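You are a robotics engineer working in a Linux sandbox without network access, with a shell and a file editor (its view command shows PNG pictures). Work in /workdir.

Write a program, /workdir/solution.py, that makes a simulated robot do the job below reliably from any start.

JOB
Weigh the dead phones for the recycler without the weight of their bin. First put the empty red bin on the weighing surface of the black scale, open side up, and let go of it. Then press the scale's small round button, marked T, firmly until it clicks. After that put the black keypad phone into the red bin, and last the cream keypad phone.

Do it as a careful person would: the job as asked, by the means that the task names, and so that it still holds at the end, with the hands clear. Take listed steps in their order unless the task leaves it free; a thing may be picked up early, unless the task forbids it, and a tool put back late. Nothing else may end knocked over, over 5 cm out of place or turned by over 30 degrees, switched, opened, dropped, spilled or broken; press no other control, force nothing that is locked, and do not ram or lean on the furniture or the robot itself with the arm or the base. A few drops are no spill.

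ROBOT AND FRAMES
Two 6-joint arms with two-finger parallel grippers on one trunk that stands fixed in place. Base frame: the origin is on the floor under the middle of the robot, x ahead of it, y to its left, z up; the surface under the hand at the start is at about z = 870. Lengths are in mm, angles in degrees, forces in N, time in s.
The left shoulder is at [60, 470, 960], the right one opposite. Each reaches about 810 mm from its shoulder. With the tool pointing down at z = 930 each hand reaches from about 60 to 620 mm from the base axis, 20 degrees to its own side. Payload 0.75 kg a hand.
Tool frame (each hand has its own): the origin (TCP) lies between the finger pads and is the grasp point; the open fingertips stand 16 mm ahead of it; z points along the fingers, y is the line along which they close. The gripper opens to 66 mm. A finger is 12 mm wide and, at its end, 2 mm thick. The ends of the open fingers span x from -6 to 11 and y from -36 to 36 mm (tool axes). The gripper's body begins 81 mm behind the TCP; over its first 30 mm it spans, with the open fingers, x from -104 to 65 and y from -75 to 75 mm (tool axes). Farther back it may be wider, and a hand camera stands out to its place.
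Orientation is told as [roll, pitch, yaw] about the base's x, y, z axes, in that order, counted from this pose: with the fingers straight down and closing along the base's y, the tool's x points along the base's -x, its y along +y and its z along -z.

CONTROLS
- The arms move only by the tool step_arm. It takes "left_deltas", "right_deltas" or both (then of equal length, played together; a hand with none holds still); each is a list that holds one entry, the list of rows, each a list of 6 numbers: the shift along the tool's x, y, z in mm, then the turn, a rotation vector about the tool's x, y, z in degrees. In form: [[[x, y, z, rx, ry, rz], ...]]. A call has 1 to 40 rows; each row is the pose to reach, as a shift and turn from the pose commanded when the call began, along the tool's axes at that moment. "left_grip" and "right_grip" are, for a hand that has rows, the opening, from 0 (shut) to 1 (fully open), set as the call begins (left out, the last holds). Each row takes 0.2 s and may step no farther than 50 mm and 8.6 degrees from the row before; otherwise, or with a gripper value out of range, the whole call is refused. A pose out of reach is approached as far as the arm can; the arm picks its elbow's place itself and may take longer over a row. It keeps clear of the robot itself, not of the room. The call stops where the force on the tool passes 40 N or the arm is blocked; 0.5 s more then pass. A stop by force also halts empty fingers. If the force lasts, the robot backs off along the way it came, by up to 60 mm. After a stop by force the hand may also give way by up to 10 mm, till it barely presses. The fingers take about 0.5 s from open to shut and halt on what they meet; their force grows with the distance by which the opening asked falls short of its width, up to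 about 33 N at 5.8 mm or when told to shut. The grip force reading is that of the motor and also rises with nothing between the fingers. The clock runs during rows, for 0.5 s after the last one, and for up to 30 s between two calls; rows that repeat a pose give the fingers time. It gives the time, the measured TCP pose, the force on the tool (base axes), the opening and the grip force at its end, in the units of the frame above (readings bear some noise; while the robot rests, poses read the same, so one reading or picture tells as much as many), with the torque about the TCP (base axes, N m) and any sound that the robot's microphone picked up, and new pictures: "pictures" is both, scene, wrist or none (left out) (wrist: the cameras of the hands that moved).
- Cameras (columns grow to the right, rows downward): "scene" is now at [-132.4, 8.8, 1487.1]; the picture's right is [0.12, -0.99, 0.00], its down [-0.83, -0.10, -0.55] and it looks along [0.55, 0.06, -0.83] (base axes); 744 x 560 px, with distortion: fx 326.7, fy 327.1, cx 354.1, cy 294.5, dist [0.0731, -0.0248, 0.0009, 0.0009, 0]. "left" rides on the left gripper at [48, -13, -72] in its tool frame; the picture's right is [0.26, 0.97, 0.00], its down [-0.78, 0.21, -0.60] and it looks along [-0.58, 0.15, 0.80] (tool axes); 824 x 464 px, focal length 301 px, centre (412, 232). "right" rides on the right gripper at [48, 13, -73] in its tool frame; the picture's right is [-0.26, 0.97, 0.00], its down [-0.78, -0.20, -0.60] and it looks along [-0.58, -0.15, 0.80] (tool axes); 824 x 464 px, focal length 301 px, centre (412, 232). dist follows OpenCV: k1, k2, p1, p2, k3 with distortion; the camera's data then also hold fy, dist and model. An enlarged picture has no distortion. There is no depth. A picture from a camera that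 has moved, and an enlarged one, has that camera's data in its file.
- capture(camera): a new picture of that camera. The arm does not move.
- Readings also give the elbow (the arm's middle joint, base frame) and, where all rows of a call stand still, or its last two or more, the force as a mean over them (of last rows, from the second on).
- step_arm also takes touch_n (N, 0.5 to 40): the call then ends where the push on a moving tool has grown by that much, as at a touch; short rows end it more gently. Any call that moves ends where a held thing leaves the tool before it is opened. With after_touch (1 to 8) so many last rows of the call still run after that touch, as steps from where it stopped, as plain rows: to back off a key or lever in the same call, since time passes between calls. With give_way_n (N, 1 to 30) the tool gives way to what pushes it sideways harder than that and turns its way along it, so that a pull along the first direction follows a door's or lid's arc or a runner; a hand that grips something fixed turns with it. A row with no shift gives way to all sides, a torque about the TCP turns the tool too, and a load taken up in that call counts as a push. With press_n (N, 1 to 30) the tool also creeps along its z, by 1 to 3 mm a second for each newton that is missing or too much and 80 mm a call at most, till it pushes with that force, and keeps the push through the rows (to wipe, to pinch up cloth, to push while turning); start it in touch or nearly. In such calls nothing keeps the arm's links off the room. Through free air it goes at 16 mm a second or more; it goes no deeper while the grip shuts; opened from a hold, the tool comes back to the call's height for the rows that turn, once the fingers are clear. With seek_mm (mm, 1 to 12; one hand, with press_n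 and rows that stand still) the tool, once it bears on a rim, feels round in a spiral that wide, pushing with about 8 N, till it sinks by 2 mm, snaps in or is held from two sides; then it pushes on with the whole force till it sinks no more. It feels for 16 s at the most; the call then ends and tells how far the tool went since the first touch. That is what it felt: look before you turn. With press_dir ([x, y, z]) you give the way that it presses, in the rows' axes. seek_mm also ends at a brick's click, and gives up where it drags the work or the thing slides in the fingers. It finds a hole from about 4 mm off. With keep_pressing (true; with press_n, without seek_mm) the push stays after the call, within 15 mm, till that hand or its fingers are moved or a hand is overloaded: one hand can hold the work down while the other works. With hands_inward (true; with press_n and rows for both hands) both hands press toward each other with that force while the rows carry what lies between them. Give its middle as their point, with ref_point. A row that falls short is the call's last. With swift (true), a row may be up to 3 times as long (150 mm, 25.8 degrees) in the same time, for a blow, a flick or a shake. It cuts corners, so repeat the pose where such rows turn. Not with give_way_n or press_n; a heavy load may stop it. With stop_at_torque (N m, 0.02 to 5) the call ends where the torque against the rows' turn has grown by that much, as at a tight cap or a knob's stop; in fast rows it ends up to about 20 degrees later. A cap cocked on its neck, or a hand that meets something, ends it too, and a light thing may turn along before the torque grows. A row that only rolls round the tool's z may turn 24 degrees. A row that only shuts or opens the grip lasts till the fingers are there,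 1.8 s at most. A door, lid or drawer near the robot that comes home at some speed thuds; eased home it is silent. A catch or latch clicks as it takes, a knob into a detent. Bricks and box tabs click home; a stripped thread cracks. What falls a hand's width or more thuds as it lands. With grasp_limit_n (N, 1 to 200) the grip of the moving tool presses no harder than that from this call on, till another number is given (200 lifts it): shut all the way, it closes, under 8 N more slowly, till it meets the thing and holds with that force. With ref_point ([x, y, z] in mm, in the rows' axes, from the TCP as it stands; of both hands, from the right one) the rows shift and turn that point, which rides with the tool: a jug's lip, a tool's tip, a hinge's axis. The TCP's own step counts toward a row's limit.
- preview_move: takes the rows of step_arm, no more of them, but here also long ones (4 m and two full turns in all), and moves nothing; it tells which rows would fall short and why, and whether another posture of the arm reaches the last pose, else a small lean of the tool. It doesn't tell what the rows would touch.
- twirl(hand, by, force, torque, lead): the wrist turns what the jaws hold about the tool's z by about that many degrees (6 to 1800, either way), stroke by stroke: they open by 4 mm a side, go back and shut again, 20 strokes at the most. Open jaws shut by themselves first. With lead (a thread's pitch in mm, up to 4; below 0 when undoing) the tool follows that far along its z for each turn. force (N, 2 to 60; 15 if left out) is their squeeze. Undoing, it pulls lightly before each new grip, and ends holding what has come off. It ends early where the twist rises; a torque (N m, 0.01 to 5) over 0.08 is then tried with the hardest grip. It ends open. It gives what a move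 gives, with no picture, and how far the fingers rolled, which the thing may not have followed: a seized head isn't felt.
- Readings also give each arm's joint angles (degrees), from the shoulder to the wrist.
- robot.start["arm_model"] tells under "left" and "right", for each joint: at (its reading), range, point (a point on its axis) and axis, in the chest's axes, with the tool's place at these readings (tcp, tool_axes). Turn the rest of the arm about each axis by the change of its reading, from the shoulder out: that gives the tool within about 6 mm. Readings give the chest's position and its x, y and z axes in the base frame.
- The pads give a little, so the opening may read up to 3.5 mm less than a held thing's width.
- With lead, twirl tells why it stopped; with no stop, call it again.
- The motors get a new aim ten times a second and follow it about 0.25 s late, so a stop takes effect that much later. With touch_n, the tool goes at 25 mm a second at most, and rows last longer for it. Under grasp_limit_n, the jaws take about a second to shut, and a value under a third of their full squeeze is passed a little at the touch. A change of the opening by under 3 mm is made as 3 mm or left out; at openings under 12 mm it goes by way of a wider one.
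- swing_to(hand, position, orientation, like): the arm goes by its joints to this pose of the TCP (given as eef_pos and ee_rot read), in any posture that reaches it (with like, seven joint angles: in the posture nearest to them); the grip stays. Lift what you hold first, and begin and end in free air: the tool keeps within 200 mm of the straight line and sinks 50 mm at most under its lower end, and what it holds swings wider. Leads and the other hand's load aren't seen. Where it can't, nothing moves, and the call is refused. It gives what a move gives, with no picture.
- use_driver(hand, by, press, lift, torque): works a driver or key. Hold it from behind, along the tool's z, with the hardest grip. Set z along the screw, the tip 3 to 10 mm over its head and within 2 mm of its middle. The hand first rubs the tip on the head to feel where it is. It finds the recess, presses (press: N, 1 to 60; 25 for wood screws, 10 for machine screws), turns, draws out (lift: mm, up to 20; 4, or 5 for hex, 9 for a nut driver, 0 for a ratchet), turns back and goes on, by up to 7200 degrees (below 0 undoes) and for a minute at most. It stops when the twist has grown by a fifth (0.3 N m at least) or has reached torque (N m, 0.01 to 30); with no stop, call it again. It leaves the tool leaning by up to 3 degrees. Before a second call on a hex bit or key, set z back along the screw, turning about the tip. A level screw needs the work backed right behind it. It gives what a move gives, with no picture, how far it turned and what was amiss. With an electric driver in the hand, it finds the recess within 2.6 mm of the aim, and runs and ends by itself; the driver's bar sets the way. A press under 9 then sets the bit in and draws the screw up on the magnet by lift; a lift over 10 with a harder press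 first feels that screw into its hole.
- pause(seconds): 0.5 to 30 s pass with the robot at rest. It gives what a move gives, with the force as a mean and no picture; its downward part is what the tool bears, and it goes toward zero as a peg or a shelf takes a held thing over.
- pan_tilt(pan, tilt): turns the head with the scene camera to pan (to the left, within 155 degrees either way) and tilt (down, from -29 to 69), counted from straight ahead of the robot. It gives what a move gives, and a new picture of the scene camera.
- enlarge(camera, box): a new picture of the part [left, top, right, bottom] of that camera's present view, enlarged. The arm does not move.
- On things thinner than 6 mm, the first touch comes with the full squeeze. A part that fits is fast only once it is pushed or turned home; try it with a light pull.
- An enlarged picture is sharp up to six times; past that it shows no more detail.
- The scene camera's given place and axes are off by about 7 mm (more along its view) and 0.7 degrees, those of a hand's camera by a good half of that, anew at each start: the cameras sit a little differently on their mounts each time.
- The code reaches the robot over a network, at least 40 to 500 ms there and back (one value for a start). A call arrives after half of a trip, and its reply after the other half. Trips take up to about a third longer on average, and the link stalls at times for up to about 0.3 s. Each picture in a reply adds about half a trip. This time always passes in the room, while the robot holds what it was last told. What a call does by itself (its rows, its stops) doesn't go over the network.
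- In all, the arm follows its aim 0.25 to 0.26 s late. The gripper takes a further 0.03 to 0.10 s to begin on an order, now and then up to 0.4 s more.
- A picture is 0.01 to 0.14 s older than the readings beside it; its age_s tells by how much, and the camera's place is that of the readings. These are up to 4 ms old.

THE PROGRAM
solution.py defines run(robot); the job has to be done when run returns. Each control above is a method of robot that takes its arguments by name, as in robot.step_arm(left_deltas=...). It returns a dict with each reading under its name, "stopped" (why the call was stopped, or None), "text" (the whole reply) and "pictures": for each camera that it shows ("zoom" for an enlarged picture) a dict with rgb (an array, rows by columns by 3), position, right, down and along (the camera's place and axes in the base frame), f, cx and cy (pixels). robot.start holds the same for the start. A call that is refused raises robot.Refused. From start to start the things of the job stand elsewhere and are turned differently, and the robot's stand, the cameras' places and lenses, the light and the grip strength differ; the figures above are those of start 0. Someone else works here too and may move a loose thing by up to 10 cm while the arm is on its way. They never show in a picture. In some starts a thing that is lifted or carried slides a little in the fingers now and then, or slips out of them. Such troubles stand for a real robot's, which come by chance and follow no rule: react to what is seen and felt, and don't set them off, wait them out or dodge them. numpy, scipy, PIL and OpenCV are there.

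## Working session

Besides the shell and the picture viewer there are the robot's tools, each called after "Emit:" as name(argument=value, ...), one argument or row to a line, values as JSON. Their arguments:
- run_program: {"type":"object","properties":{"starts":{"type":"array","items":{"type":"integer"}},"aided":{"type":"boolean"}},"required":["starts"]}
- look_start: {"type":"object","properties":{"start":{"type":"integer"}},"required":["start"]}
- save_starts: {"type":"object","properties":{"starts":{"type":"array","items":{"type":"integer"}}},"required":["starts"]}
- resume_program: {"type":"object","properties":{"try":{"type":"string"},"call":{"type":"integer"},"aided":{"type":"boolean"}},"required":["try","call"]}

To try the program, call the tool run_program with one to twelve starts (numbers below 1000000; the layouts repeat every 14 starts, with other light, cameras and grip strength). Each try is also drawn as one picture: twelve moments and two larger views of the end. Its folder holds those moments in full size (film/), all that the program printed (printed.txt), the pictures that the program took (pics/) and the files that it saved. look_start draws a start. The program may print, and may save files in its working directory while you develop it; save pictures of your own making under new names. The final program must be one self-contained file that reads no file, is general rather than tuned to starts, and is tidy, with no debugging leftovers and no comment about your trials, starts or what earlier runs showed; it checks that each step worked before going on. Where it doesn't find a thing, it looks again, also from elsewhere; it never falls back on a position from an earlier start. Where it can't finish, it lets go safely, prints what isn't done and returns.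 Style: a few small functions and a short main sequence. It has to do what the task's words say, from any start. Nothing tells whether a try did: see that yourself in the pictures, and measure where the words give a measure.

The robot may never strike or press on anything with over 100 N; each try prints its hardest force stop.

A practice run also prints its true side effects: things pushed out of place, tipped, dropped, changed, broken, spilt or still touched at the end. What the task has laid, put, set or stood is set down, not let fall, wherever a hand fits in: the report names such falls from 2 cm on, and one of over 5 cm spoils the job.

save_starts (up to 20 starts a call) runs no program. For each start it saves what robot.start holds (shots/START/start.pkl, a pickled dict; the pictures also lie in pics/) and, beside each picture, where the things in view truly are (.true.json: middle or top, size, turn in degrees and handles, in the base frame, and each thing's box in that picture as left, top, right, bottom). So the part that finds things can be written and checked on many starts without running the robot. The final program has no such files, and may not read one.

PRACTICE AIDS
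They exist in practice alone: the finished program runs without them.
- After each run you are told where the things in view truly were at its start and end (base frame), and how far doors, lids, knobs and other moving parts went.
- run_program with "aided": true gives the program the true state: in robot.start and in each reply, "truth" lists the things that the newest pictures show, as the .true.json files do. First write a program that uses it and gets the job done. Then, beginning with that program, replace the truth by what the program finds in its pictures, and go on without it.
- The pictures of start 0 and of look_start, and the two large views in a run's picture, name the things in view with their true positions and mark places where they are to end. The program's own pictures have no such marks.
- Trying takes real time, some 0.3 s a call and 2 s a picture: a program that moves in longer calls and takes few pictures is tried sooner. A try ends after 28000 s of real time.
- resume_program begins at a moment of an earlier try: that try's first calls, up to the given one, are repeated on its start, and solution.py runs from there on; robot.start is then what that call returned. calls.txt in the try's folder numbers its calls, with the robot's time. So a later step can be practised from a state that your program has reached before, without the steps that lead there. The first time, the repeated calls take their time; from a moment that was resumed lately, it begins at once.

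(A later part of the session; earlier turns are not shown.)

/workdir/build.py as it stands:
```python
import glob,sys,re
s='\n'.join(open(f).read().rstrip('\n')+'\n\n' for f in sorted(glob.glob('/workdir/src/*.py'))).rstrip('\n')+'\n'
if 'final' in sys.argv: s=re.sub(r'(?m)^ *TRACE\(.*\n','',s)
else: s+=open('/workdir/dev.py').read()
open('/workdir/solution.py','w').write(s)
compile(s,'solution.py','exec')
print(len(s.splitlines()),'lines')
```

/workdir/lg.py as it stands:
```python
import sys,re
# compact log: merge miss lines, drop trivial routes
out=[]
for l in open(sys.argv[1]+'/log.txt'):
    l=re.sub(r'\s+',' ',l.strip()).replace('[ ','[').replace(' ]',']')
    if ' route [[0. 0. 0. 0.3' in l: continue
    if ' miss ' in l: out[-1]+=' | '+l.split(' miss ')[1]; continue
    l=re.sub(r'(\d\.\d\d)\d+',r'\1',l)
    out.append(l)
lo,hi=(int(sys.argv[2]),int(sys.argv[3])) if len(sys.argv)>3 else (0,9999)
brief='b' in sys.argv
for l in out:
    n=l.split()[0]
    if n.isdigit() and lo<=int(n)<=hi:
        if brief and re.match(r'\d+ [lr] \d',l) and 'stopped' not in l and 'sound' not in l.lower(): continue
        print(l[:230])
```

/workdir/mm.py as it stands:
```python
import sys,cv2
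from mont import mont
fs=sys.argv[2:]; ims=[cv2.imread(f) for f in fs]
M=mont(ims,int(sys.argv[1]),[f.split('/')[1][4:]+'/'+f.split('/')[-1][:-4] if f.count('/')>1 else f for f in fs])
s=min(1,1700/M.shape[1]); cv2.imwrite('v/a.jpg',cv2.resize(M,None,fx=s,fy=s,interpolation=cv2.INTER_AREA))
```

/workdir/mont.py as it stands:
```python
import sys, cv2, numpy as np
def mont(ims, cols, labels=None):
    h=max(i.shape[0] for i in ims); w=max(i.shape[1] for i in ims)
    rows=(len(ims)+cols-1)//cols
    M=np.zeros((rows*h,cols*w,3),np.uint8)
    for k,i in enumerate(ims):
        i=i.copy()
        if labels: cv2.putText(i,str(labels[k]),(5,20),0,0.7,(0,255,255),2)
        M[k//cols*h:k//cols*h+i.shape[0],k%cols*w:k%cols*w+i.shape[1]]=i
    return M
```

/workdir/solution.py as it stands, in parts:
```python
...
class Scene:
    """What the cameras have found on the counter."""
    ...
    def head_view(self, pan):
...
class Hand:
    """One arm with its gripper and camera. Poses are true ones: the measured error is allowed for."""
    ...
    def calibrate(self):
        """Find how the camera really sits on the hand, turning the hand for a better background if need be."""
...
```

```bash
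cd /workdir; python lg.py runs/009_start31 0 999 b | grep -v " load " | cut -c1-190
```

```text
6 SURVEY {'bin': (367, 283, 870, 84), 'scale': (461, 84, 870, 0), 'cabin': (723, 73, 870, 0), 'stamp': (310, -137, 870, 6), 'black': (497, -112, 870, 110), 'cream': (270, -23, 870, 101)}
6 PLAN bin left 3 hold [-72. 0. 50. 90. -0. 0.] grasp [359.9 211.4 920. 174.3 -0. 0.] scale [22. 0. 18. 0. 0. 0.]
12 confirm bin [-0.1 -0.1 0.] 0.87
12 sight left bin moved [-14. -3.6 -0.6 -0.2 0.5 -1.1] score 0.59 fit 1.00 prior [0. 0. 0.] [0. 0. 0.]
15 sight left bin moved [-10.3 -34.5 0.8 -0.1 -0.2 0.] score 0.53 fit 0.48 prior [1.7 12.2 0.2] [0.6 1. 0.2]
20 SURVEY {'bin': (433, 268, 870, 85), 'scale': (461, 84, 870, 0), 'cabin': (723, 73, 870, 1), 'stamp': (305, -139, 870, 6), 'black': (497, -112, 870, 111), 'cream': (270, -24, 870, 100)}
20 PLAN bin left 3 hold [-72. -0. 50. -90. -0. 0.] grasp [426.3 196.3 920. -5.4 -0. 0.] scale [22. 0. 18. 0. 0. 0.]
25 confirm bin [0. -0. 0.] 0.87
25 sight left bin moved [-1.3 4.3 0.3 -0.1 -0.1 0.4] score 0.85 fit 1.00 prior [1.7 12.2 0.2] [0.6 1. 0.2]
28 sight left bin moved [-3.9 3. 2.2 0.1 -0.1 0.1] score 0.84 fit 0.93 prior [4.5 13.4 -0.3] [0.5 0.6 0.3]
34 release [-6.4 34.1 -19.8 -5.6 6.4] 0.00
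43 SURVEY {'bin': (479, 77, 888, 1), 'scale': (461, 83, 870, 0), 'cabin': (723, 73, 870, 1), 'stamp': (305, -139, 870, 6), 'black': (497, -112, 870, 111), 'cream': (270, -24, 870, 100)}
43 seat [-3.5 -5.7 -0.] 0.79
48 confirm bin [0.1 -0.9 0.] 0.24
48 sight left display moved [2.9 2.1 -2.3 0.6 1.5 0.1] score 0.78 fit 1.00 prior [7.5 17.1 -2.5] [0.4 0.5 0.3]
51 sight left display moved [-2.4 2.1 -1.9 0.2 0.3 0.1] score 0.55 fit 0.99 prior [1.3 15.8 -1.9] [0.3 -1.1 -0.3]
59 SURVEY {'bin': (479, 77, 888, 1), 'scale': (461, 83, 870, 0), 'cabin': (722, 73, 870, 1), 'stamp': (305, -139, 870, 6), 'black': (497, -112, 870, 111), 'cream': (270, -24, 870, 100)}
59 relay 89.62 47.82 9.68
59 PLAN black phone right 48 hold [-20.4 0. 4.3 180. 43.5 0.1] grasp [504.7 -130.6 874.3 -68.8 43.5 0.1] counter [-200. 156.2 4. 45.4 -4.3 0.]
64 confirm black phone [-0. 0. 0.] 0.76
64 sight right black phone moved [-14.3 7.6 -1.8 -2.6 0.2 0.3] score 0.60 fit 0.88 prior [0. 0. 0.] [0. 0. 0.]
67 sight right black phone moved [3.9 -0.4 -1.9 0.4 0.6 0.3] score 0.59 fit 1.00 prior [4.1 16.9 1.6] [0.3 -0.2 2.6]
73 release [-200. 146.8 44. -2.8 0.] 6.14
73 route [[27.3 -75. 32.9 1. 25.6 -36.5 23.6 0.9]] 0.36 [0. 0.]
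85 SURVEY {'bin': (479, 77, 888, 1), 'scale': (461, 83, 870, 0), 'cabin': (722, 73, 870, 1), 'stamp': (305, -139, 870, 6), 'black': (331, 213, 870, 44), 'cream': (270, -24, 870, 100)}
85 PLAN black phone left 13 hold [-13. 0. 2. 180. 7.2 0.] grasp [321.6 203.6 872. -135.6 7.2 0.] bin [-0.5 5.3 3.1 0.7 0.1 -0.]
90 confirm black phone [0. -0. 0.] 0.76
90 sight left black phone moved [-1.9 -5. 1.6 -0.9 -0. -0.8] score 0.62 fit 0.74 prior [3.4 13.7 0.1] [0.2 -1.4 -0.5]
93 sight left black phone moved [3.7 1.1 -0.8 -0.3 -0.7 -0.2] score 0.58 fit 1.00 prior [2.6 17.1 -1.5] [0.8 -0.9 0.4]
101 sight left bin moved [1.4 0.3 1.5 0.7 -0.4 -0.1] score 0.54 fit 1.00 prior [1.3 13.9 -0.4] [0.4 -0.1 0.7]
101 release [-0.6 5.6 0.6 0.2 0.] 2.78
103 sight left bin moved [-1. -0.6 0.2 -0.3 -0.4 0.1] score 0.66 fit 0.98 prior [1.3 13.2 -1.9] [0.6 0.3 -0.]
109 sight left bin moved [-1.2 2.1 -1.7 0.1 0.4 -0.1] score 0.74 fit 0.89 prior [3.1 13.9 -2.] [0.5 0.7 0.3]
109 in bin black phone 1236 4813 1242
112 SURVEY {'bin': (479, 77, 888, 1), 'scale': (461, 83, 870, 0), 'cabin': (722, 73, 870, 1), 'stamp': (305, -139, 870, 6), 'black': (478, 83, 891, 1), 'cream': (270, -24, 870, 100)}
112 PLAN cream phone left 3 hold [-0.3 0. 2. 180. -7.3 0.] grasp [269.7 -23.8 872. -79.7 -7.3 0.] bin [0.4 15. 17. 157.6 0. 0.]
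117 confirm cream phone [-0. -0. 0.] 0.77
117 sight left cream phone moved [-0.7 0.6 -0.9 0.4 0.5 0.1] score 0.77 fit 0.96 prior [2.7 11.3 -0.6] [0.6 0.3 0.2]
120 sight left cream phone moved [-0.7 1. 2.3 -0. -0.2 -0.2] score 0.80 fit 0.90 prior [3.2 10.8 0.7] [1.2 0.2 -0.2]
128 sight left bin moved [1.1 -0.4 -1.3 -0.4 -0.3 0.1] score 0.68 fit 1.00 prior [4.2 11.8 -1.6] [0.9 0.4 -0.2]
128 release [0.4 15. 157.6 -0.1 0.] 0.74
130 sight left bin moved [-0.1 -0.3 0.5 -0. 0.1 -0.1] score 0.68 fit 1.00 prior [3.7 12.2 -0.2] [0.8 0.6 0.2]
136 sight left bin moved [-2.5 2.7 1.5 -0.1 0.1 1.1] score 0.74 fit 0.90 prior [3.7 12.3 -0.6] [0.9 0.5 0.2]
136 in bin cream phone 572 4823 1433
139 SURVEY {'bin': (479, 77, 888, 1), 'scale': (461, 83, 870, 0), 'cabin': (723, 73, 870, 1), 'stamp': (305, -139, 870, 6), 'black': (478, 83, 891, 1), 'cream': (479, 92, 891, 158)}
```

View /workdir/runs/009_start28/film.png

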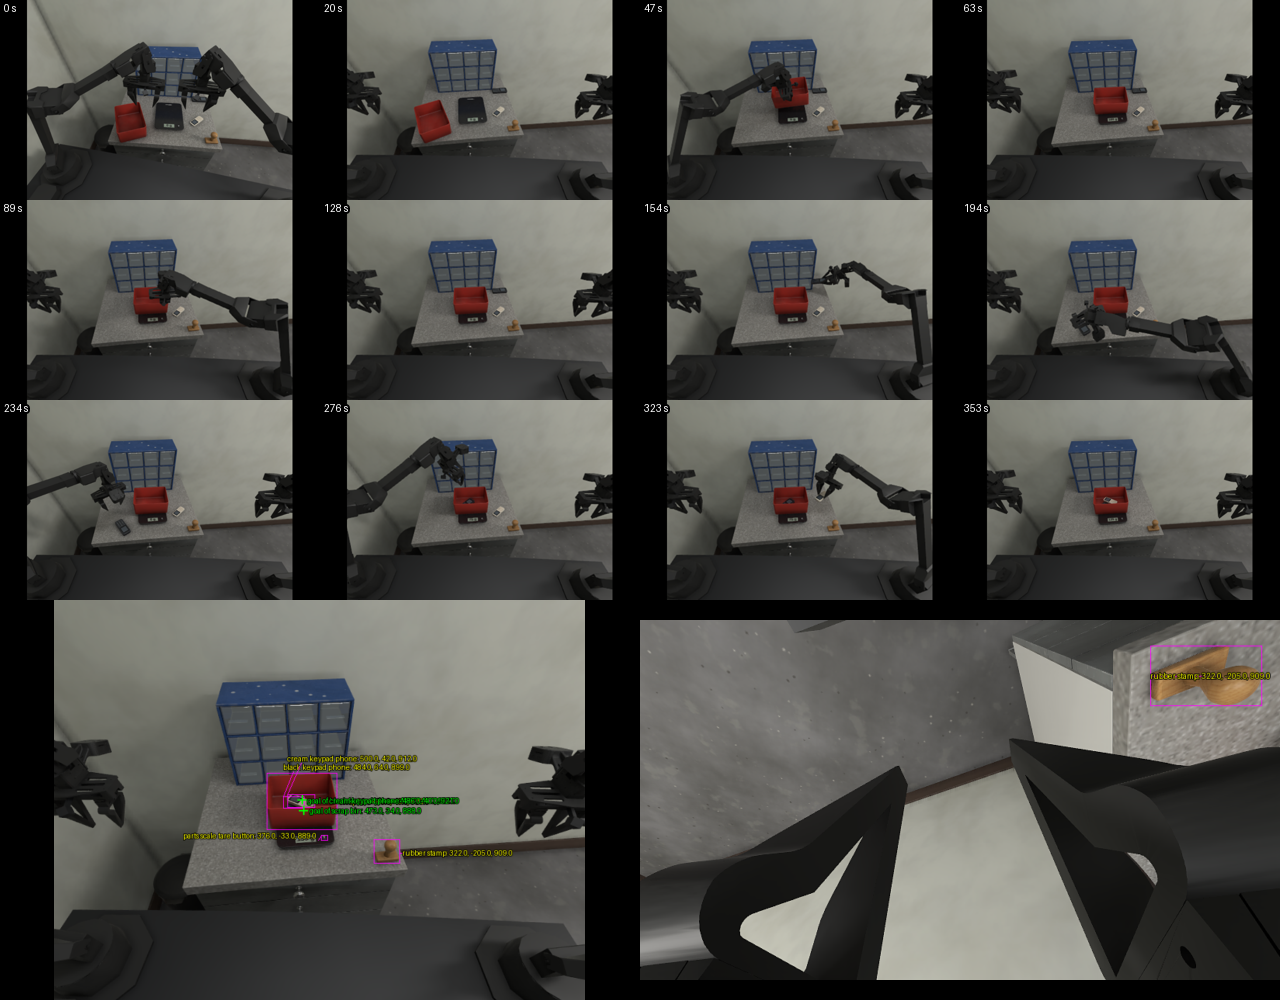

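Emit:
run_program(
  starts=[30,33,34,35,36,37,38,39,40,41],
)

```text
start 30: the program ran to its end; ended at 312 s after 114 calls; force stops 0; side effects: none; picture: runs/010_start30/film.png
truly, at the start (base frame, mm): scrap bin middle [432.0, 202.0, 915.0], turned -36.0 degrees; parts scale pan top [456.0, -31.0, 888.0], turned -88.0 degrees; parts scale tare button middle [354.0, -90.0, 889.0], slid to -0.0 (shut 0.0, open 2.0); black keypad phone middle [559.0, -185.0, 877.0], turned 34.0 degrees; cream keypad phone middle [401.0, -240.0, 876.0], turned 29.0 degrees; rubber stamp middle [287.0, -258.0, 909.0], turned 94.0 degrees; parts scale middle [438.0, -31.0, 879.0], turned -88.0 degrees; top right parts cabinet drawer middle [736.0, -135.0, 1104.0], slid to 0.0 (shut 0.0, open 125.0)
truly, at the end (base frame, mm): scrap bin middle [463.0, -31.0, 933.0], turned -86.0 degrees; parts scale tare button middle [354.0, -90.0, 889.0], slid to -0.0 (shut 0.0, open 2.0); black keypad phone middle [475.0, -54.0, 899.0], turned -36.0 degrees; cream keypad phone middle [473.0, -48.0, 912.0], turned -38.0 degrees; rubber stamp middle [287.0, -258.0, 909.0], turned 94.0 degrees
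truly, parts that move: parts scale tare button slides from 0 (shut) to 2 (open) mm: -0 at the start, -0 to 2 on the way, -0 at the end; top right parts cabinet drawer slides from 0 (shut) to 125 (open) mm: 0 at the start, 0 to 0 on the way, 0 at the end; top left parts cabinet drawer slides from 0 (shut) to 125 (open) mm: 0 at the start, 0 to 0 on the way, 0 at the end; middle left parts cabinet drawer slides from 0 (shut) to 125 (open) mm: 0 at the start, 0 to 0 on the way, 0 at the end; top second parts cabinet drawer slides from 0 (shut) to 125 (open) mm: 0 at the start, 0 to 0 on the way, 0 at the end; bottom left parts cabinet drawer slides from 0 (shut) to 125 (open) mm: 0 at the start, 0 to 0 on the way, 0 at the end; middle second parts cabinet drawer slides from 0 (shut) to 125 (open) mm: 0 at the start, 0 to 0 on the way, 0 at the end; top stock chest drawer slides from 0 (shut) to 445 (open) mm: 0 at the start, 0 to 0 on the way, 0 at the end
Setback: the bin is not where it was expected

start 33: the program ran to its end; ended at 365 s after 132 calls; force stops 0; side effects: none; picture: runs/010_start33/film.png
truly, at the start (base frame, mm): scrap bin middle [327.0, 296.0, 915.0], turned -82.0 degrees; parts scale pan top [463.0, 105.0, 888.0], turned -85.0 degrees; parts scale tare button middle [364.0, 41.0, 889.0], slid to -0.0 (shut 0.0, open 2.0); black keypad phone middle [532.0, -162.0, 877.0], turned -64.0 degrees; cream keypad phone middle [280.0, -24.0, 876.0], turned 33.0 degrees; parts scale middle [445.0, 104.0, 879.0], turned -85.0 degrees; top left parts cabinet drawer middle [687.0, 257.0, 1104.0], slid to 0.0 (shut 0.0, open 125.0); top second parts cabinet drawer middle [696.0, 161.0, 1104.0], slid to 0.0 (shut 0.0, open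 125.0); middle left parts cabinet drawer middle [687.0, 257.0, 1007.0], slid to 0.0 (shut 0.0, open 125.0); middle second parts cabinet drawer middle [696.0, 161.0, 1007.0], slid to 0.0 (shut 0.0, open 125.0); rubber stamp middle [306.0, -130.0, 909.0], turned 97.0 degrees; top third parts cabinet drawer middle [705.0, 64.0, 1104.0], slid to 0.0 (shut 0.0, open 125.0)
truly, at the end (base frame, mm): scrap bin middle [467.0, 108.0, 933.0], turned -85.0 degrees; parts scale pan top [463.0, 105.0, 888.0], turned -85.0 degrees; parts scale tare button middle [364.0, 41.0, 889.0], slid to -0.0 (shut 0.0, open 2.0); black keypad phone middle [469.0, 111.0, 899.0], turned -85.0 degrees; cream keypad phone middle [464.0, 107.0, 912.0], turned 72.0 degrees; rubber stamp middle [306.0, -130.0, 909.0], turned 97.0 degrees; parts scale middle [445.0, 104.0, 879.0], turned -85.0 degrees
truly, parts that move: parts scale tare button slides from 0 (shut) to 2 (open) mm: -0 at the start, -0 to 2 on the way, -0 at the end; top left parts cabinet drawer slides from 0 (shut) to 125 (open) mm: 0 at the start, 0 to 0 on the way, 0 at the end; top second parts cabinet drawer slides from 0 (shut) to 125 (open) mm: 0 at the start, 0 to 0 on the way, 0 at the end; middle left parts cabinet drawer slides from 0 (shut) to 125 (open) mm: 0 at the start, 0 to 0 on the way, 0 at the end; middle second parts cabinet drawer slides from 0 (shut) to 125 (open) mm: 0 at the start, 0 to 0 on the way, 0 at the end; top third parts cabinet drawer slides from 0 (shut) to 125 (open) mm: 0 at the start, 0 to 0 on the way, 0 at the end; bottom left parts cabinet drawer slides from 0 (shut) to 125 (open) mm: 0 at the start, 0 to 0 on the way, 0 at the end; top stock chest drawer slides from 0 (shut) to 445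 (open) mm: 0 at the start, 0 to 0 on the way, 0 at the end
Setback: the black phone is not where it was expected

start 34: the program ran to its end; ended at 27 s after 10 calls; force stops 0; side effects: none; picture: runs/010_start34/film.png
truly, at the start (base frame, mm): scrap bin middle [382.0, 206.0, 915.0], turned -32.0 degrees; parts scale pan top [439.0, -11.0, 888.0], turned -86.0 degrees; parts scale tare button middle [340.0, -73.0, 889.0], slid to -0.0 (shut 0.0, open 2.0); black keypad phone middle [576.0, -200.0, 877.0], turned -175.0 degrees; cream keypad phone middle [429.0, -200.0, 876.0], turned 108.0 degrees; rubber stamp middle [278.0, -243.0, 909.0], turned 96.0 degrees; parts scale middle [421.0, -12.0, 879.0], turned -86.0 degrees
truly, at the end (base frame, mm): scrap bin middle [382.0, 206.0, 915.0], turned -32.0 degrees; parts scale pan top [439.0, -11.0, 888.0], turned -86.0 degrees; parts scale tare button middle [340.0, -73.0, 889.0], slid to -0.0 (shut 0.0, open 2.0); black keypad phone middle [576.0, -200.0, 877.0], turned -175.0 degrees; cream keypad phone middle [429.0, -200.0, 876.0], turned 108.0 degrees; rubber stamp middle [278.0, -243.0, 909.0], turned 96.0 degrees
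truly, parts that move: parts scale tare button slides from 0 (shut) to 2 (open) mm: -0 at the start, -0 to -0 on the way, -0 at the end
Setback: the bin is not to be seen
Traceback (most recent call last):
  File "solution.py", line 1168, in run
    _run(_Proxy(robot))
    ~~~~^^^^^^^^^^^^^^^
  File "solution.py", line 1106, in run
    if not attempt(step, hands, scene):
           ~~~~~~~^^^^^^^^^^^^^^^^^^^^
  File "solution.py", line 1080, in attempt
    step(hands, scene)
    ~~~~^^^^^^^^^^^^^^
  File "solution.py", line 1011, in place_bin
    if not bin_seated(scene, slack):
           ~~~~~~~~~~^^^^^^^^^^^^^^
  File "solution.py", line 1005, in bin_seated
    x, y, _ = scene["scale"].local(scene["bin"].place) - SEAT
                                   ~~~~~^^^^^^^
  File "solution.py", line 441, in __getitem__
    return self.things[name]
           ~~~~~~~~~~~^^^^^^
KeyError: 'bin'

start 35: the program ran to its end; ended at 333 s after 125 calls; force stops 0; side effects: none; picture: runs/010_start35/film.png
truly, at the start (base frame, mm): scrap bin middle [412.0, 328.0, 915.0], turned -169.0 degrees; parts scale pan top [474.0, 133.0, 888.0], turned -90.0 degrees; parts scale tare button middle [371.0, 77.0, 889.0], slid to -0.0 (shut 0.0, open 2.0); black keypad phone middle [531.0, -149.0, 877.0], turned -79.0 degrees; cream keypad phone middle [398.0, -9.0, 876.0], turned 104.0 degrees; parts scale middle [456.0, 133.0, 879.0], turned -90.0 degrees; rubber stamp middle [298.0, -89.0, 909.0], turned 92.0 degrees; top left parts cabinet drawer middle [710.0, 249.0, 1104.0], slid to 0.0 (shut 0.0, open 125.0); top second parts cabinet drawer middle [711.0, 152.0, 1104.0], slid to 0.0 (shut 0.0, open 125.0); middle left parts cabinet drawer middle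 [710.0, 249.0, 1007.0], slid to 0.0 (shut 0.0, open 125.0); middle second parts cabinet drawer middle [711.0, 152.0, 1007.0], slid to 0.0 (shut 0.0, open 125.0); top third parts cabinet drawer middle [712.0, 55.0, 1104.0], slid to 0.0 (shut 0.0, open 125.0); top stock chest drawer middle [466.0, 102.0, 744.0], slid to 0.0 (shut 0.0, open 445.0)
truly, at the end (base frame, mm): scrap bin middle [482.0, 135.0, 933.0], turned -90.0 degrees; parts scale pan top [474.0, 133.0, 888.0], turned -90.0 degrees; parts scale tare button middle [371.0, 77.0, 889.0], slid to -0.0 (shut 0.0, open 2.0); black keypad phone middle [480.0, 127.0, 899.0], turned 1.0 degrees; cream keypad phone middle [485.0, 127.0, 912.0], turned 91.0 degrees; rubber stamp middle [298.0, -89.0, 909.0], turned 92.0 degrees; parts scale middle [456.0, 133.0, 879.0], turned -90.0 degrees
truly, parts that move: parts scale tare button slides from 0 (shut) to 2 (open) mm: -0 at the start, -0 to 2 on the way, -0 at the end; top left parts cabinet drawer slides from 0 (shut) to 125 (open) mm: 0 at the start, 0 to 0 on the way, 0 at the end; top second parts cabinet drawer slides from 0 (shut) to 125 (open) mm: 0 at the start, 0 to 0 on the way, 0 at the end; middle left parts cabinet drawer slides from 0 (shut) to 125 (open) mm: 0 at the start, 0 to 0 on the way, 0 at the end; middle second parts cabinet drawer slides from 0 (shut) to 125 (open) mm: 0 at the start, 0 to 0 on the way, 0 at the end; top third parts cabinet drawer slides from 0 (shut) to 125 (open) mm: 0 at the start, 0 to 0 on the way, 0 at the end; top stock chest drawer slides from 0 (shut) to 445 (open) mm: 0 at the start, 0 to 0 on the way, 0 at the end; bottom left parts cabinet drawer slides from 0 (shut) to 125 (open) mm: 0 at the start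, 0 to 0 on the way, 0 at the end

start 36: the program ran to its end; ended at 247 s after 99 calls; force stops 0; side effects: none; picture: runs/010_start36/film.png
truly, at the start (base frame, mm): scrap bin middle [509.0, 198.0, 915.0], turned -35.0 degrees; parts scale pan top [425.0, -8.0, 888.0], turned -95.0 degrees; parts scale tare button middle [317.0, -53.0, 889.0], slid to -0.0 (shut 0.0, open 2.0); black keypad phone middle [494.0, -181.0, 877.0], turned 108.0 degrees; cream keypad phone middle [256.0, -144.0, 876.0], turned 80.0 degrees; rubber stamp middle [228.0, -211.0, 909.0], turned 87.0 degrees; parts scale middle [407.0, -7.0, 879.0], turned -95.0 degrees; top right parts cabinet drawer middle [688.0, -149.0, 1104.0], slid to 0.0 (shut 0.0, open 125.0)
truly, at the end (base frame, mm): scrap bin middle [438.0, -11.0, 933.0], turned -95.0 degrees; parts scale tare button middle [317.0, -53.0, 889.0], slid to -0.0 (shut 0.0, open 2.0); black keypad phone middle [448.0, 3.0, 899.0], turned 168.0 degrees; cream keypad phone middle [438.0, -14.0, 912.0], turned -4.0 degrees; rubber stamp middle [228.0, -211.0, 909.0], turned 87.0 degrees
truly, parts that move: parts scale tare button slides from 0 (shut) to 2 (open) mm: -0 at the start, -0 to 2 on the way, -0 at the end; top right parts cabinet drawer slides from 0 (shut) to 125 (open) mm: 0 at the start, 0 to 0 on the way, 0 at the end; top left parts cabinet drawer slides from 0 (shut) to 125 (open) mm: 0 at the start, 0 to 0 on the way, 0 at the end; middle left parts cabinet drawer slides from 0 (shut) to 125 (open) mm: 0 at the start, 0 to 0 on the way, 0 at the end; top second parts cabinet drawer slides from 0 (shut) to 125 (open) mm: 0 at the start, 0 to 0 on the way, 0 at the end;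 middle second parts cabinet drawer slides from 0 (shut) to 125 (open) mm: 0 at the start, 0 to 0 on the way, 0 at the end; bottom left parts cabinet drawer slides from 0 (shut) to 125 (open) mm: 0 at the start, 0 to 0 on the way, 0 at the end; bottom second parts cabinet drawer slides from 0 (shut) to 125 (open) mm: 0 at the start, 0 to 0 on the way, 0 at the end

start 37: the program ran to its end; ended at 254 s after 104 calls; force stops 0; side effects: none; picture: runs/010_start37/film.png
truly, at the start (base frame, mm): scrap bin middle [404.0, 170.0, 915.0], turned -1.0 degrees; parts scale pan top [440.0, -45.0, 888.0], turned -92.0 degrees; parts scale tare button middle [334.0, -96.0, 889.0], slid to -0.0 (shut 0.0, open 2.0); black keypad phone middle [523.0, -281.0, 877.0], turned -177.0 degrees; cream keypad phone middle [407.0, -303.0, 876.0], turned -92.0 degrees; rubber stamp middle [254.0, -258.0, 909.0], turned 90.0 degrees; parts scale middle [422.0, -44.0, 879.0], turned -92.0 degrees; top right parts cabinet drawer middle [671.0, -217.0, 1104.0], slid to 0.0 (shut 0.0, open 125.0); top third parts cabinet drawer middle [675.0, -120.0, 1104.0], slid to 0.0 (shut 0.0, open 125.0); middle right parts cabinet drawer middle [671.0, -217.0, 1007.0], slid to 0.0 (shut 0.0, open 125.0); middle third parts cabinet drawer middle [675.0, -120.0, 1007.0], slid to 0.0 (shut 0.0, open 125.0); top second parts cabinet drawer middle [679.0, -23.0, 1104.0], slid to 0.0 (shut 0.0, open 125.0); middle second parts cabinet drawer middle [679.0, -23.0, 1007.0], slid to 0.0 (shut 0.0, open 125.0); bottom right parts cabinet drawer middle [671.0, -217.0, 910.0], slid to 0.0 (shut 0.0, open 125.0); top stock chest drawer middle [431.0, -63.0, 744.0], slid to 0.0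 (shut 0.0, open 445.0); bottom third parts cabinet drawer middle [675.0, -120.0, 910.0], slid to 0.0 (shut 0.0, open 125.0)
truly, at the end (base frame, mm): scrap bin middle [452.0, -45.0, 933.0], turned 87.0 degrees; parts scale tare button middle [334.0, -96.0, 889.0], slid to -0.0 (shut 0.0, open 2.0); black keypad phone middle [454.0, -33.0, 899.0], turned 177.0 degrees; cream keypad phone middle [450.0, -60.0, 912.0], turned -92.0 degrees; rubber stamp middle [254.0, -258.0, 909.0], turned 90.0 degrees
truly, parts that move: parts scale tare button slides from 0 (shut) to 2 (open) mm: -0 at the start, -0 to 2 on the way, -0 at the end; top right parts cabinet drawer slides from 0 (shut) to 125 (open) mm: 0 at the start, 0 to 0 on the way, 0 at the end; top third parts cabinet drawer slides from 0 (shut) to 125 (open) mm: 0 at the start, 0 to 0 on the way, 0 at the end; middle right parts cabinet drawer slides from 0 (shut) to 125 (open) mm: 0 at the start, 0 to 0 on the way, 0 at the end; middle third parts cabinet drawer slides from 0 (shut) to 125 (open) mm: 0 at the start, 0 to 0 on the way, 0 at the end; top second parts cabinet drawer slides from 0 (shut) to 125 (open) mm: 0 at the start, 0 to 0 on the way, 0 at the end; middle second parts cabinet drawer slides from 0 (shut) to 125 (open) mm: 0 at the start, 0 to 0 on the way, 0 at the end; bottom right parts cabinet drawer slides from 0 (shut) to 125 (open) mm: 0 at the start, 0 to 0 on the way, 0 at the end

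start 38: the program ran to its end; ended at 328 s after 139 calls; force stops 0; side effects: none; picture: runs/010_start38/film.png
truly, at the start (base frame, mm): scrap bin middle [502.0, 227.0, 915.0], turned 4.0 degrees; parts scale pan top [494.0, 5.0, 888.0], turned -93.0 degrees; parts scale tare button middle [387.0, -45.0, 889.0], slid to -0.0 (shut 0.0, open 2.0); black keypad phone middle [578.0, -256.0, 877.0], turned 19.0 degrees; cream keypad phone middle [437.0, -182.0, 876.0], turned 96.0 degrees; rubber stamp middle [306.0, -206.0, 909.0], turned 89.0 degrees; parts scale middle [476.0, 6.0, 879.0], turned -93.0 degrees
truly, at the end (base frame, mm): scrap bin middle [498.0, 3.0, 933.0], turned 88.0 degrees; parts scale tare button middle [387.0, -45.0, 889.0], slid to -0.0 (shut 0.0, open 2.0); black keypad phone middle [488.0, -24.0, 899.0], turned -1.0 degrees; cream keypad phone middle [498.0, -19.0, 912.0], turned 142.0 degrees; rubber stamp middle [306.0, -206.0, 909.0], turned 89.0 degrees
truly, parts that move: parts scale tare button slides from 0 (shut) to 2 (open) mm: -0 at the start, -0 to 2 on the way, -0 at the end; top left parts cabinet drawer slides from 0 (shut) to 125 (open) mm: 0 at the start, 0 to 0 on the way, 0 at the end; middle left parts cabinet drawer slides from 0 (shut) to 125 (open) mm: 0 at the start, 0 to 0 on the way, 0 at the end; top second parts cabinet drawer slides from 0 (shut) to 125 (open) mm: 0 at the start, 0 to 0 on the way, 0 at the end; bottom left parts cabinet drawer slides from 0 (shut) to 125 (open) mm: 0 at the start, 0 to 0 on the way, 0 at the end; middle second parts cabinet drawer slides from 0 (shut) to 125 (open) mm: 0 at the start, 0 to 0 on the way, 0 at the end; bottom second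 parts cabinet drawer slides from 0 (shut) to 125 (open) mm: 0 at the start, 0 to 0 on the way, 0 at the end; top third parts cabinet drawer slides from 0 (shut) to 125 (open) mm: 0 at the start, 0 to 0 on the way, 0 at the end
Setback: the bin is not where it was expected
Setback: the black phone is not where it was expected
Setback: the black phone is not where it was expected
Setback: the black phone is not where it was expected

start 39: the program ran to its end; ended at 542 s after 156 calls; force stops 0; side effects: none; picture: runs/010_start39/film.png
truly, at the start (base frame, mm): scrap bin middle [530.0, 199.0, 915.0], turned 180.0 degrees; parts scale pan top [503.0, -4.0, 888.0], turned -92.0 degrees; parts scale tare button middle [397.0, -55.0, 889.0], slid to -0.0 (shut 0.0, open 2.0); black keypad phone middle [520.0, -164.0, 877.0], turned -141.0 degrees; cream keypad phone middle [390.0, -240.0, 876.0], turned 33.0 degrees; rubber stamp middle [317.0, -217.0, 909.0], turned 90.0 degrees; parts scale middle [485.0, -3.0, 879.0], turned -92.0 degrees
truly, at the end (base frame, mm): scrap bin middle [508.0, -6.0, 933.0], turned 83.0 degrees; parts scale tare button middle [397.0, -55.0, 889.0], slid to -0.0 (shut 0.0, open 2.0); black keypad phone middle [519.0, -14.0, 899.0], turned 143.0 degrees; cream keypad phone middle [390.0, -240.0, 876.0], turned 33.0 degrees; rubber stamp middle [317.0, -217.0, 909.0], turned 90.0 degrees
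truly, parts that move: parts scale tare button slides from 0 (shut) to 2 (open) mm: -0 at the start, -0 to 2 on the way, -0 at the end; top left parts cabinet drawer slides from 0 (shut) to 125 (open) mm: 0 at the start, 0 to 0 on the way, 0 at the end; middle left parts cabinet drawer slides from 0 (shut) to 125 (open) mm: 0 at the start, 0 to 0 on the way, 0 at the end; top second parts cabinet drawer slides from 0 (shut) to 125 (open) mm: 0 at the start, 0 to 0 on the way, 0 at the end; middle second parts cabinet drawer slides from 0 (shut) to 125 (open) mm: 0 at the start, 0 to 0 on the way, 0 at the end; bottom left parts cabinet drawer slides from 0 (shut) to 125 (open) mm: 0 at the start, 0 to 0 on the way, 0 at the end; bottom second parts cabinet drawer slides from 0 (shut) to 125 (open) mm: 0 at the start, 0 to 0 on the way, 0 at the end; top third parts cabinet drawer slides from 0 (shut) to 125 (open) mm: 0 at the start, 0 to 0 on the way, 0 at the end
Setback: the cream phone is not to be seen
Setback: the cream phone is not to be seen
Setback: the cream phone is not to be seen
Setback: the cream phone is not to be seen
Setback: the cream phone is not to be seen
Not done: put the cream phone in the bin; leave the bin on the scale with the hands clear

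start 40: the program ran to its end; ended at 257 s after 102 calls; force stops 0; side effects: none; picture: runs/010_start40/film.png
truly, at the start (base frame, mm): scrap bin middle [460.0, 193.0, 915.0], turned -5.0 degrees; parts scale pan top [541.0, -7.0, 888.0], turned -85.0 degrees; parts scale tare button middle [443.0, -71.0, 889.0], slid to -0.0 (shut 0.0, open 2.0); black keypad phone middle [595.0, -193.0, 877.0], turned 135.0 degrees; cream keypad phone middle [499.0, -230.0, 876.0], turned -159.0 degrees; rubber stamp middle [383.0, -242.0, 909.0], turned 97.0 degrees; parts scale middle [523.0, -9.0, 879.0], turned -85.0 degrees
truly, at the end (base frame, mm): scrap bin middle [542.0, -9.0, 933.0], turned -85.0 degrees; parts scale tare button middle [443.0, -71.0, 889.0], slid to -0.0 (shut 0.0, open 2.0); black keypad phone middle [553.0, -28.0, 899.0], turned 150.0 degrees; cream keypad phone middle [552.0, -8.0, 912.0], turned 148.0 degrees; rubber stamp middle [383.0, -242.0, 909.0], turned 97.0 degrees
truly, parts that move: parts scale tare button slides from 0 (shut) to 2 (open) mm: -0 at the start, -0 to 2 on the way, -0 at the end; top left parts cabinet drawer slides from 0 (shut) to 125 (open) mm: 0 at the start, 0 to 0 on the way, 0 at the end; middle left parts cabinet drawer slides from 0 (shut) to 125 (open) mm: 0 at the start, 0 to 0 on the way, 0 at the end; top second parts cabinet drawer slides from 0 (shut) to 125 (open) mm: 0 at the start, 0 to 0 on the way, 0 at the end; middle second parts cabinet drawer slides from 0 (shut) to 125 (open) mm: 0 at the start, 0 to 0 on the way, 0 at the end; bottom left parts cabinet drawer slides from 0 (shut) to 125 (open) mm: 0 at the start, 0 to 0 on the way, 0 at the end; top stock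 chest drawer slides from 0 (shut) to 445 (open) mm: 0 at the start, 0 to 0 on the way, 0 at the end; bottom second parts cabinet drawer slides from 0 (shut) to 125 (open) mm: 0 at the start, 0 to 0 on the way, 0 at the end

start 41: the program ran to its end; ended at 318 s after 122 calls; force stops 0; side effects: none; picture: runs/010_start41/film.png
truly, at the start (base frame, mm): scrap bin middle [536.0, 254.0, 915.0], turned -97.0 degrees; parts scale pan top [534.0, 26.0, 888.0], turned -92.0 degrees; parts scale tare button middle [428.0, -25.0, 889.0], slid to -0.0 (shut 0.0, open 2.0); black keypad phone middle [557.0, -141.0, 877.0], turned -10.0 degrees; cream keypad phone middle [431.0, -151.0, 876.0], turned 36.0 degrees; rubber stamp middle [348.0, -187.0, 909.0], turned 90.0 degrees; parts scale middle [516.0, 27.0, 879.0], turned -92.0 degrees
truly, at the end (base frame, mm): scrap bin middle [543.0, 24.0, 933.0], turned -92.0 degrees; parts scale pan top [534.0, 26.0, 888.0], turned -92.0 degrees; parts scale tare button middle [428.0, -25.0, 889.0], slid to -0.0 (shut 0.0, open 2.0); black keypad phone middle [552.0, 48.0, 899.0], turned 36.0 degrees; cream keypad phone middle [529.0, 22.0, 909.0], turned -44.0 degrees; rubber stamp middle [348.0, -187.0, 909.0], turned 90.0 degrees
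truly, parts that move: parts scale tare button slides from 0 (shut) to 2 (open) mm: -0 at the start, -0 to 2 on the way, -0 at the end; top left parts cabinet drawer slides from 0 (shut) to 125 (open) mm: 0 at the start, 0 to 0 on the way, 0 at the end; middle left parts cabinet drawer slides from 0 (shut) to 125 (open) mm: 0 at the start, 0 to 0 on the way, 0 at the end; top second parts cabinet drawer slides from 0 (shut) to 125 (open) mm: 0 at the start, 0 to 0 on the way, 0 at the end; bottom left parts cabinet drawer slides from 0 (shut) to 125 (open) mm: 0 at the start, 0 to 0 on the way, 0 at the end; middle second parts cabinet drawer slides from 0 (shut) to 125 (open) mm: 0 at the start, 0 to 0 on the way, 0 at the end; bottom second parts cabinet drawer slides from 0 (shut) to 125 (open) mm: 0 at the start, 0 to 0 on the way, 0 at the end; top third parts cabinet drawer slides from 0 (shut) to 125 (open) mm: 0 at the start, 0 to 0 on the way, 0 at the end
```

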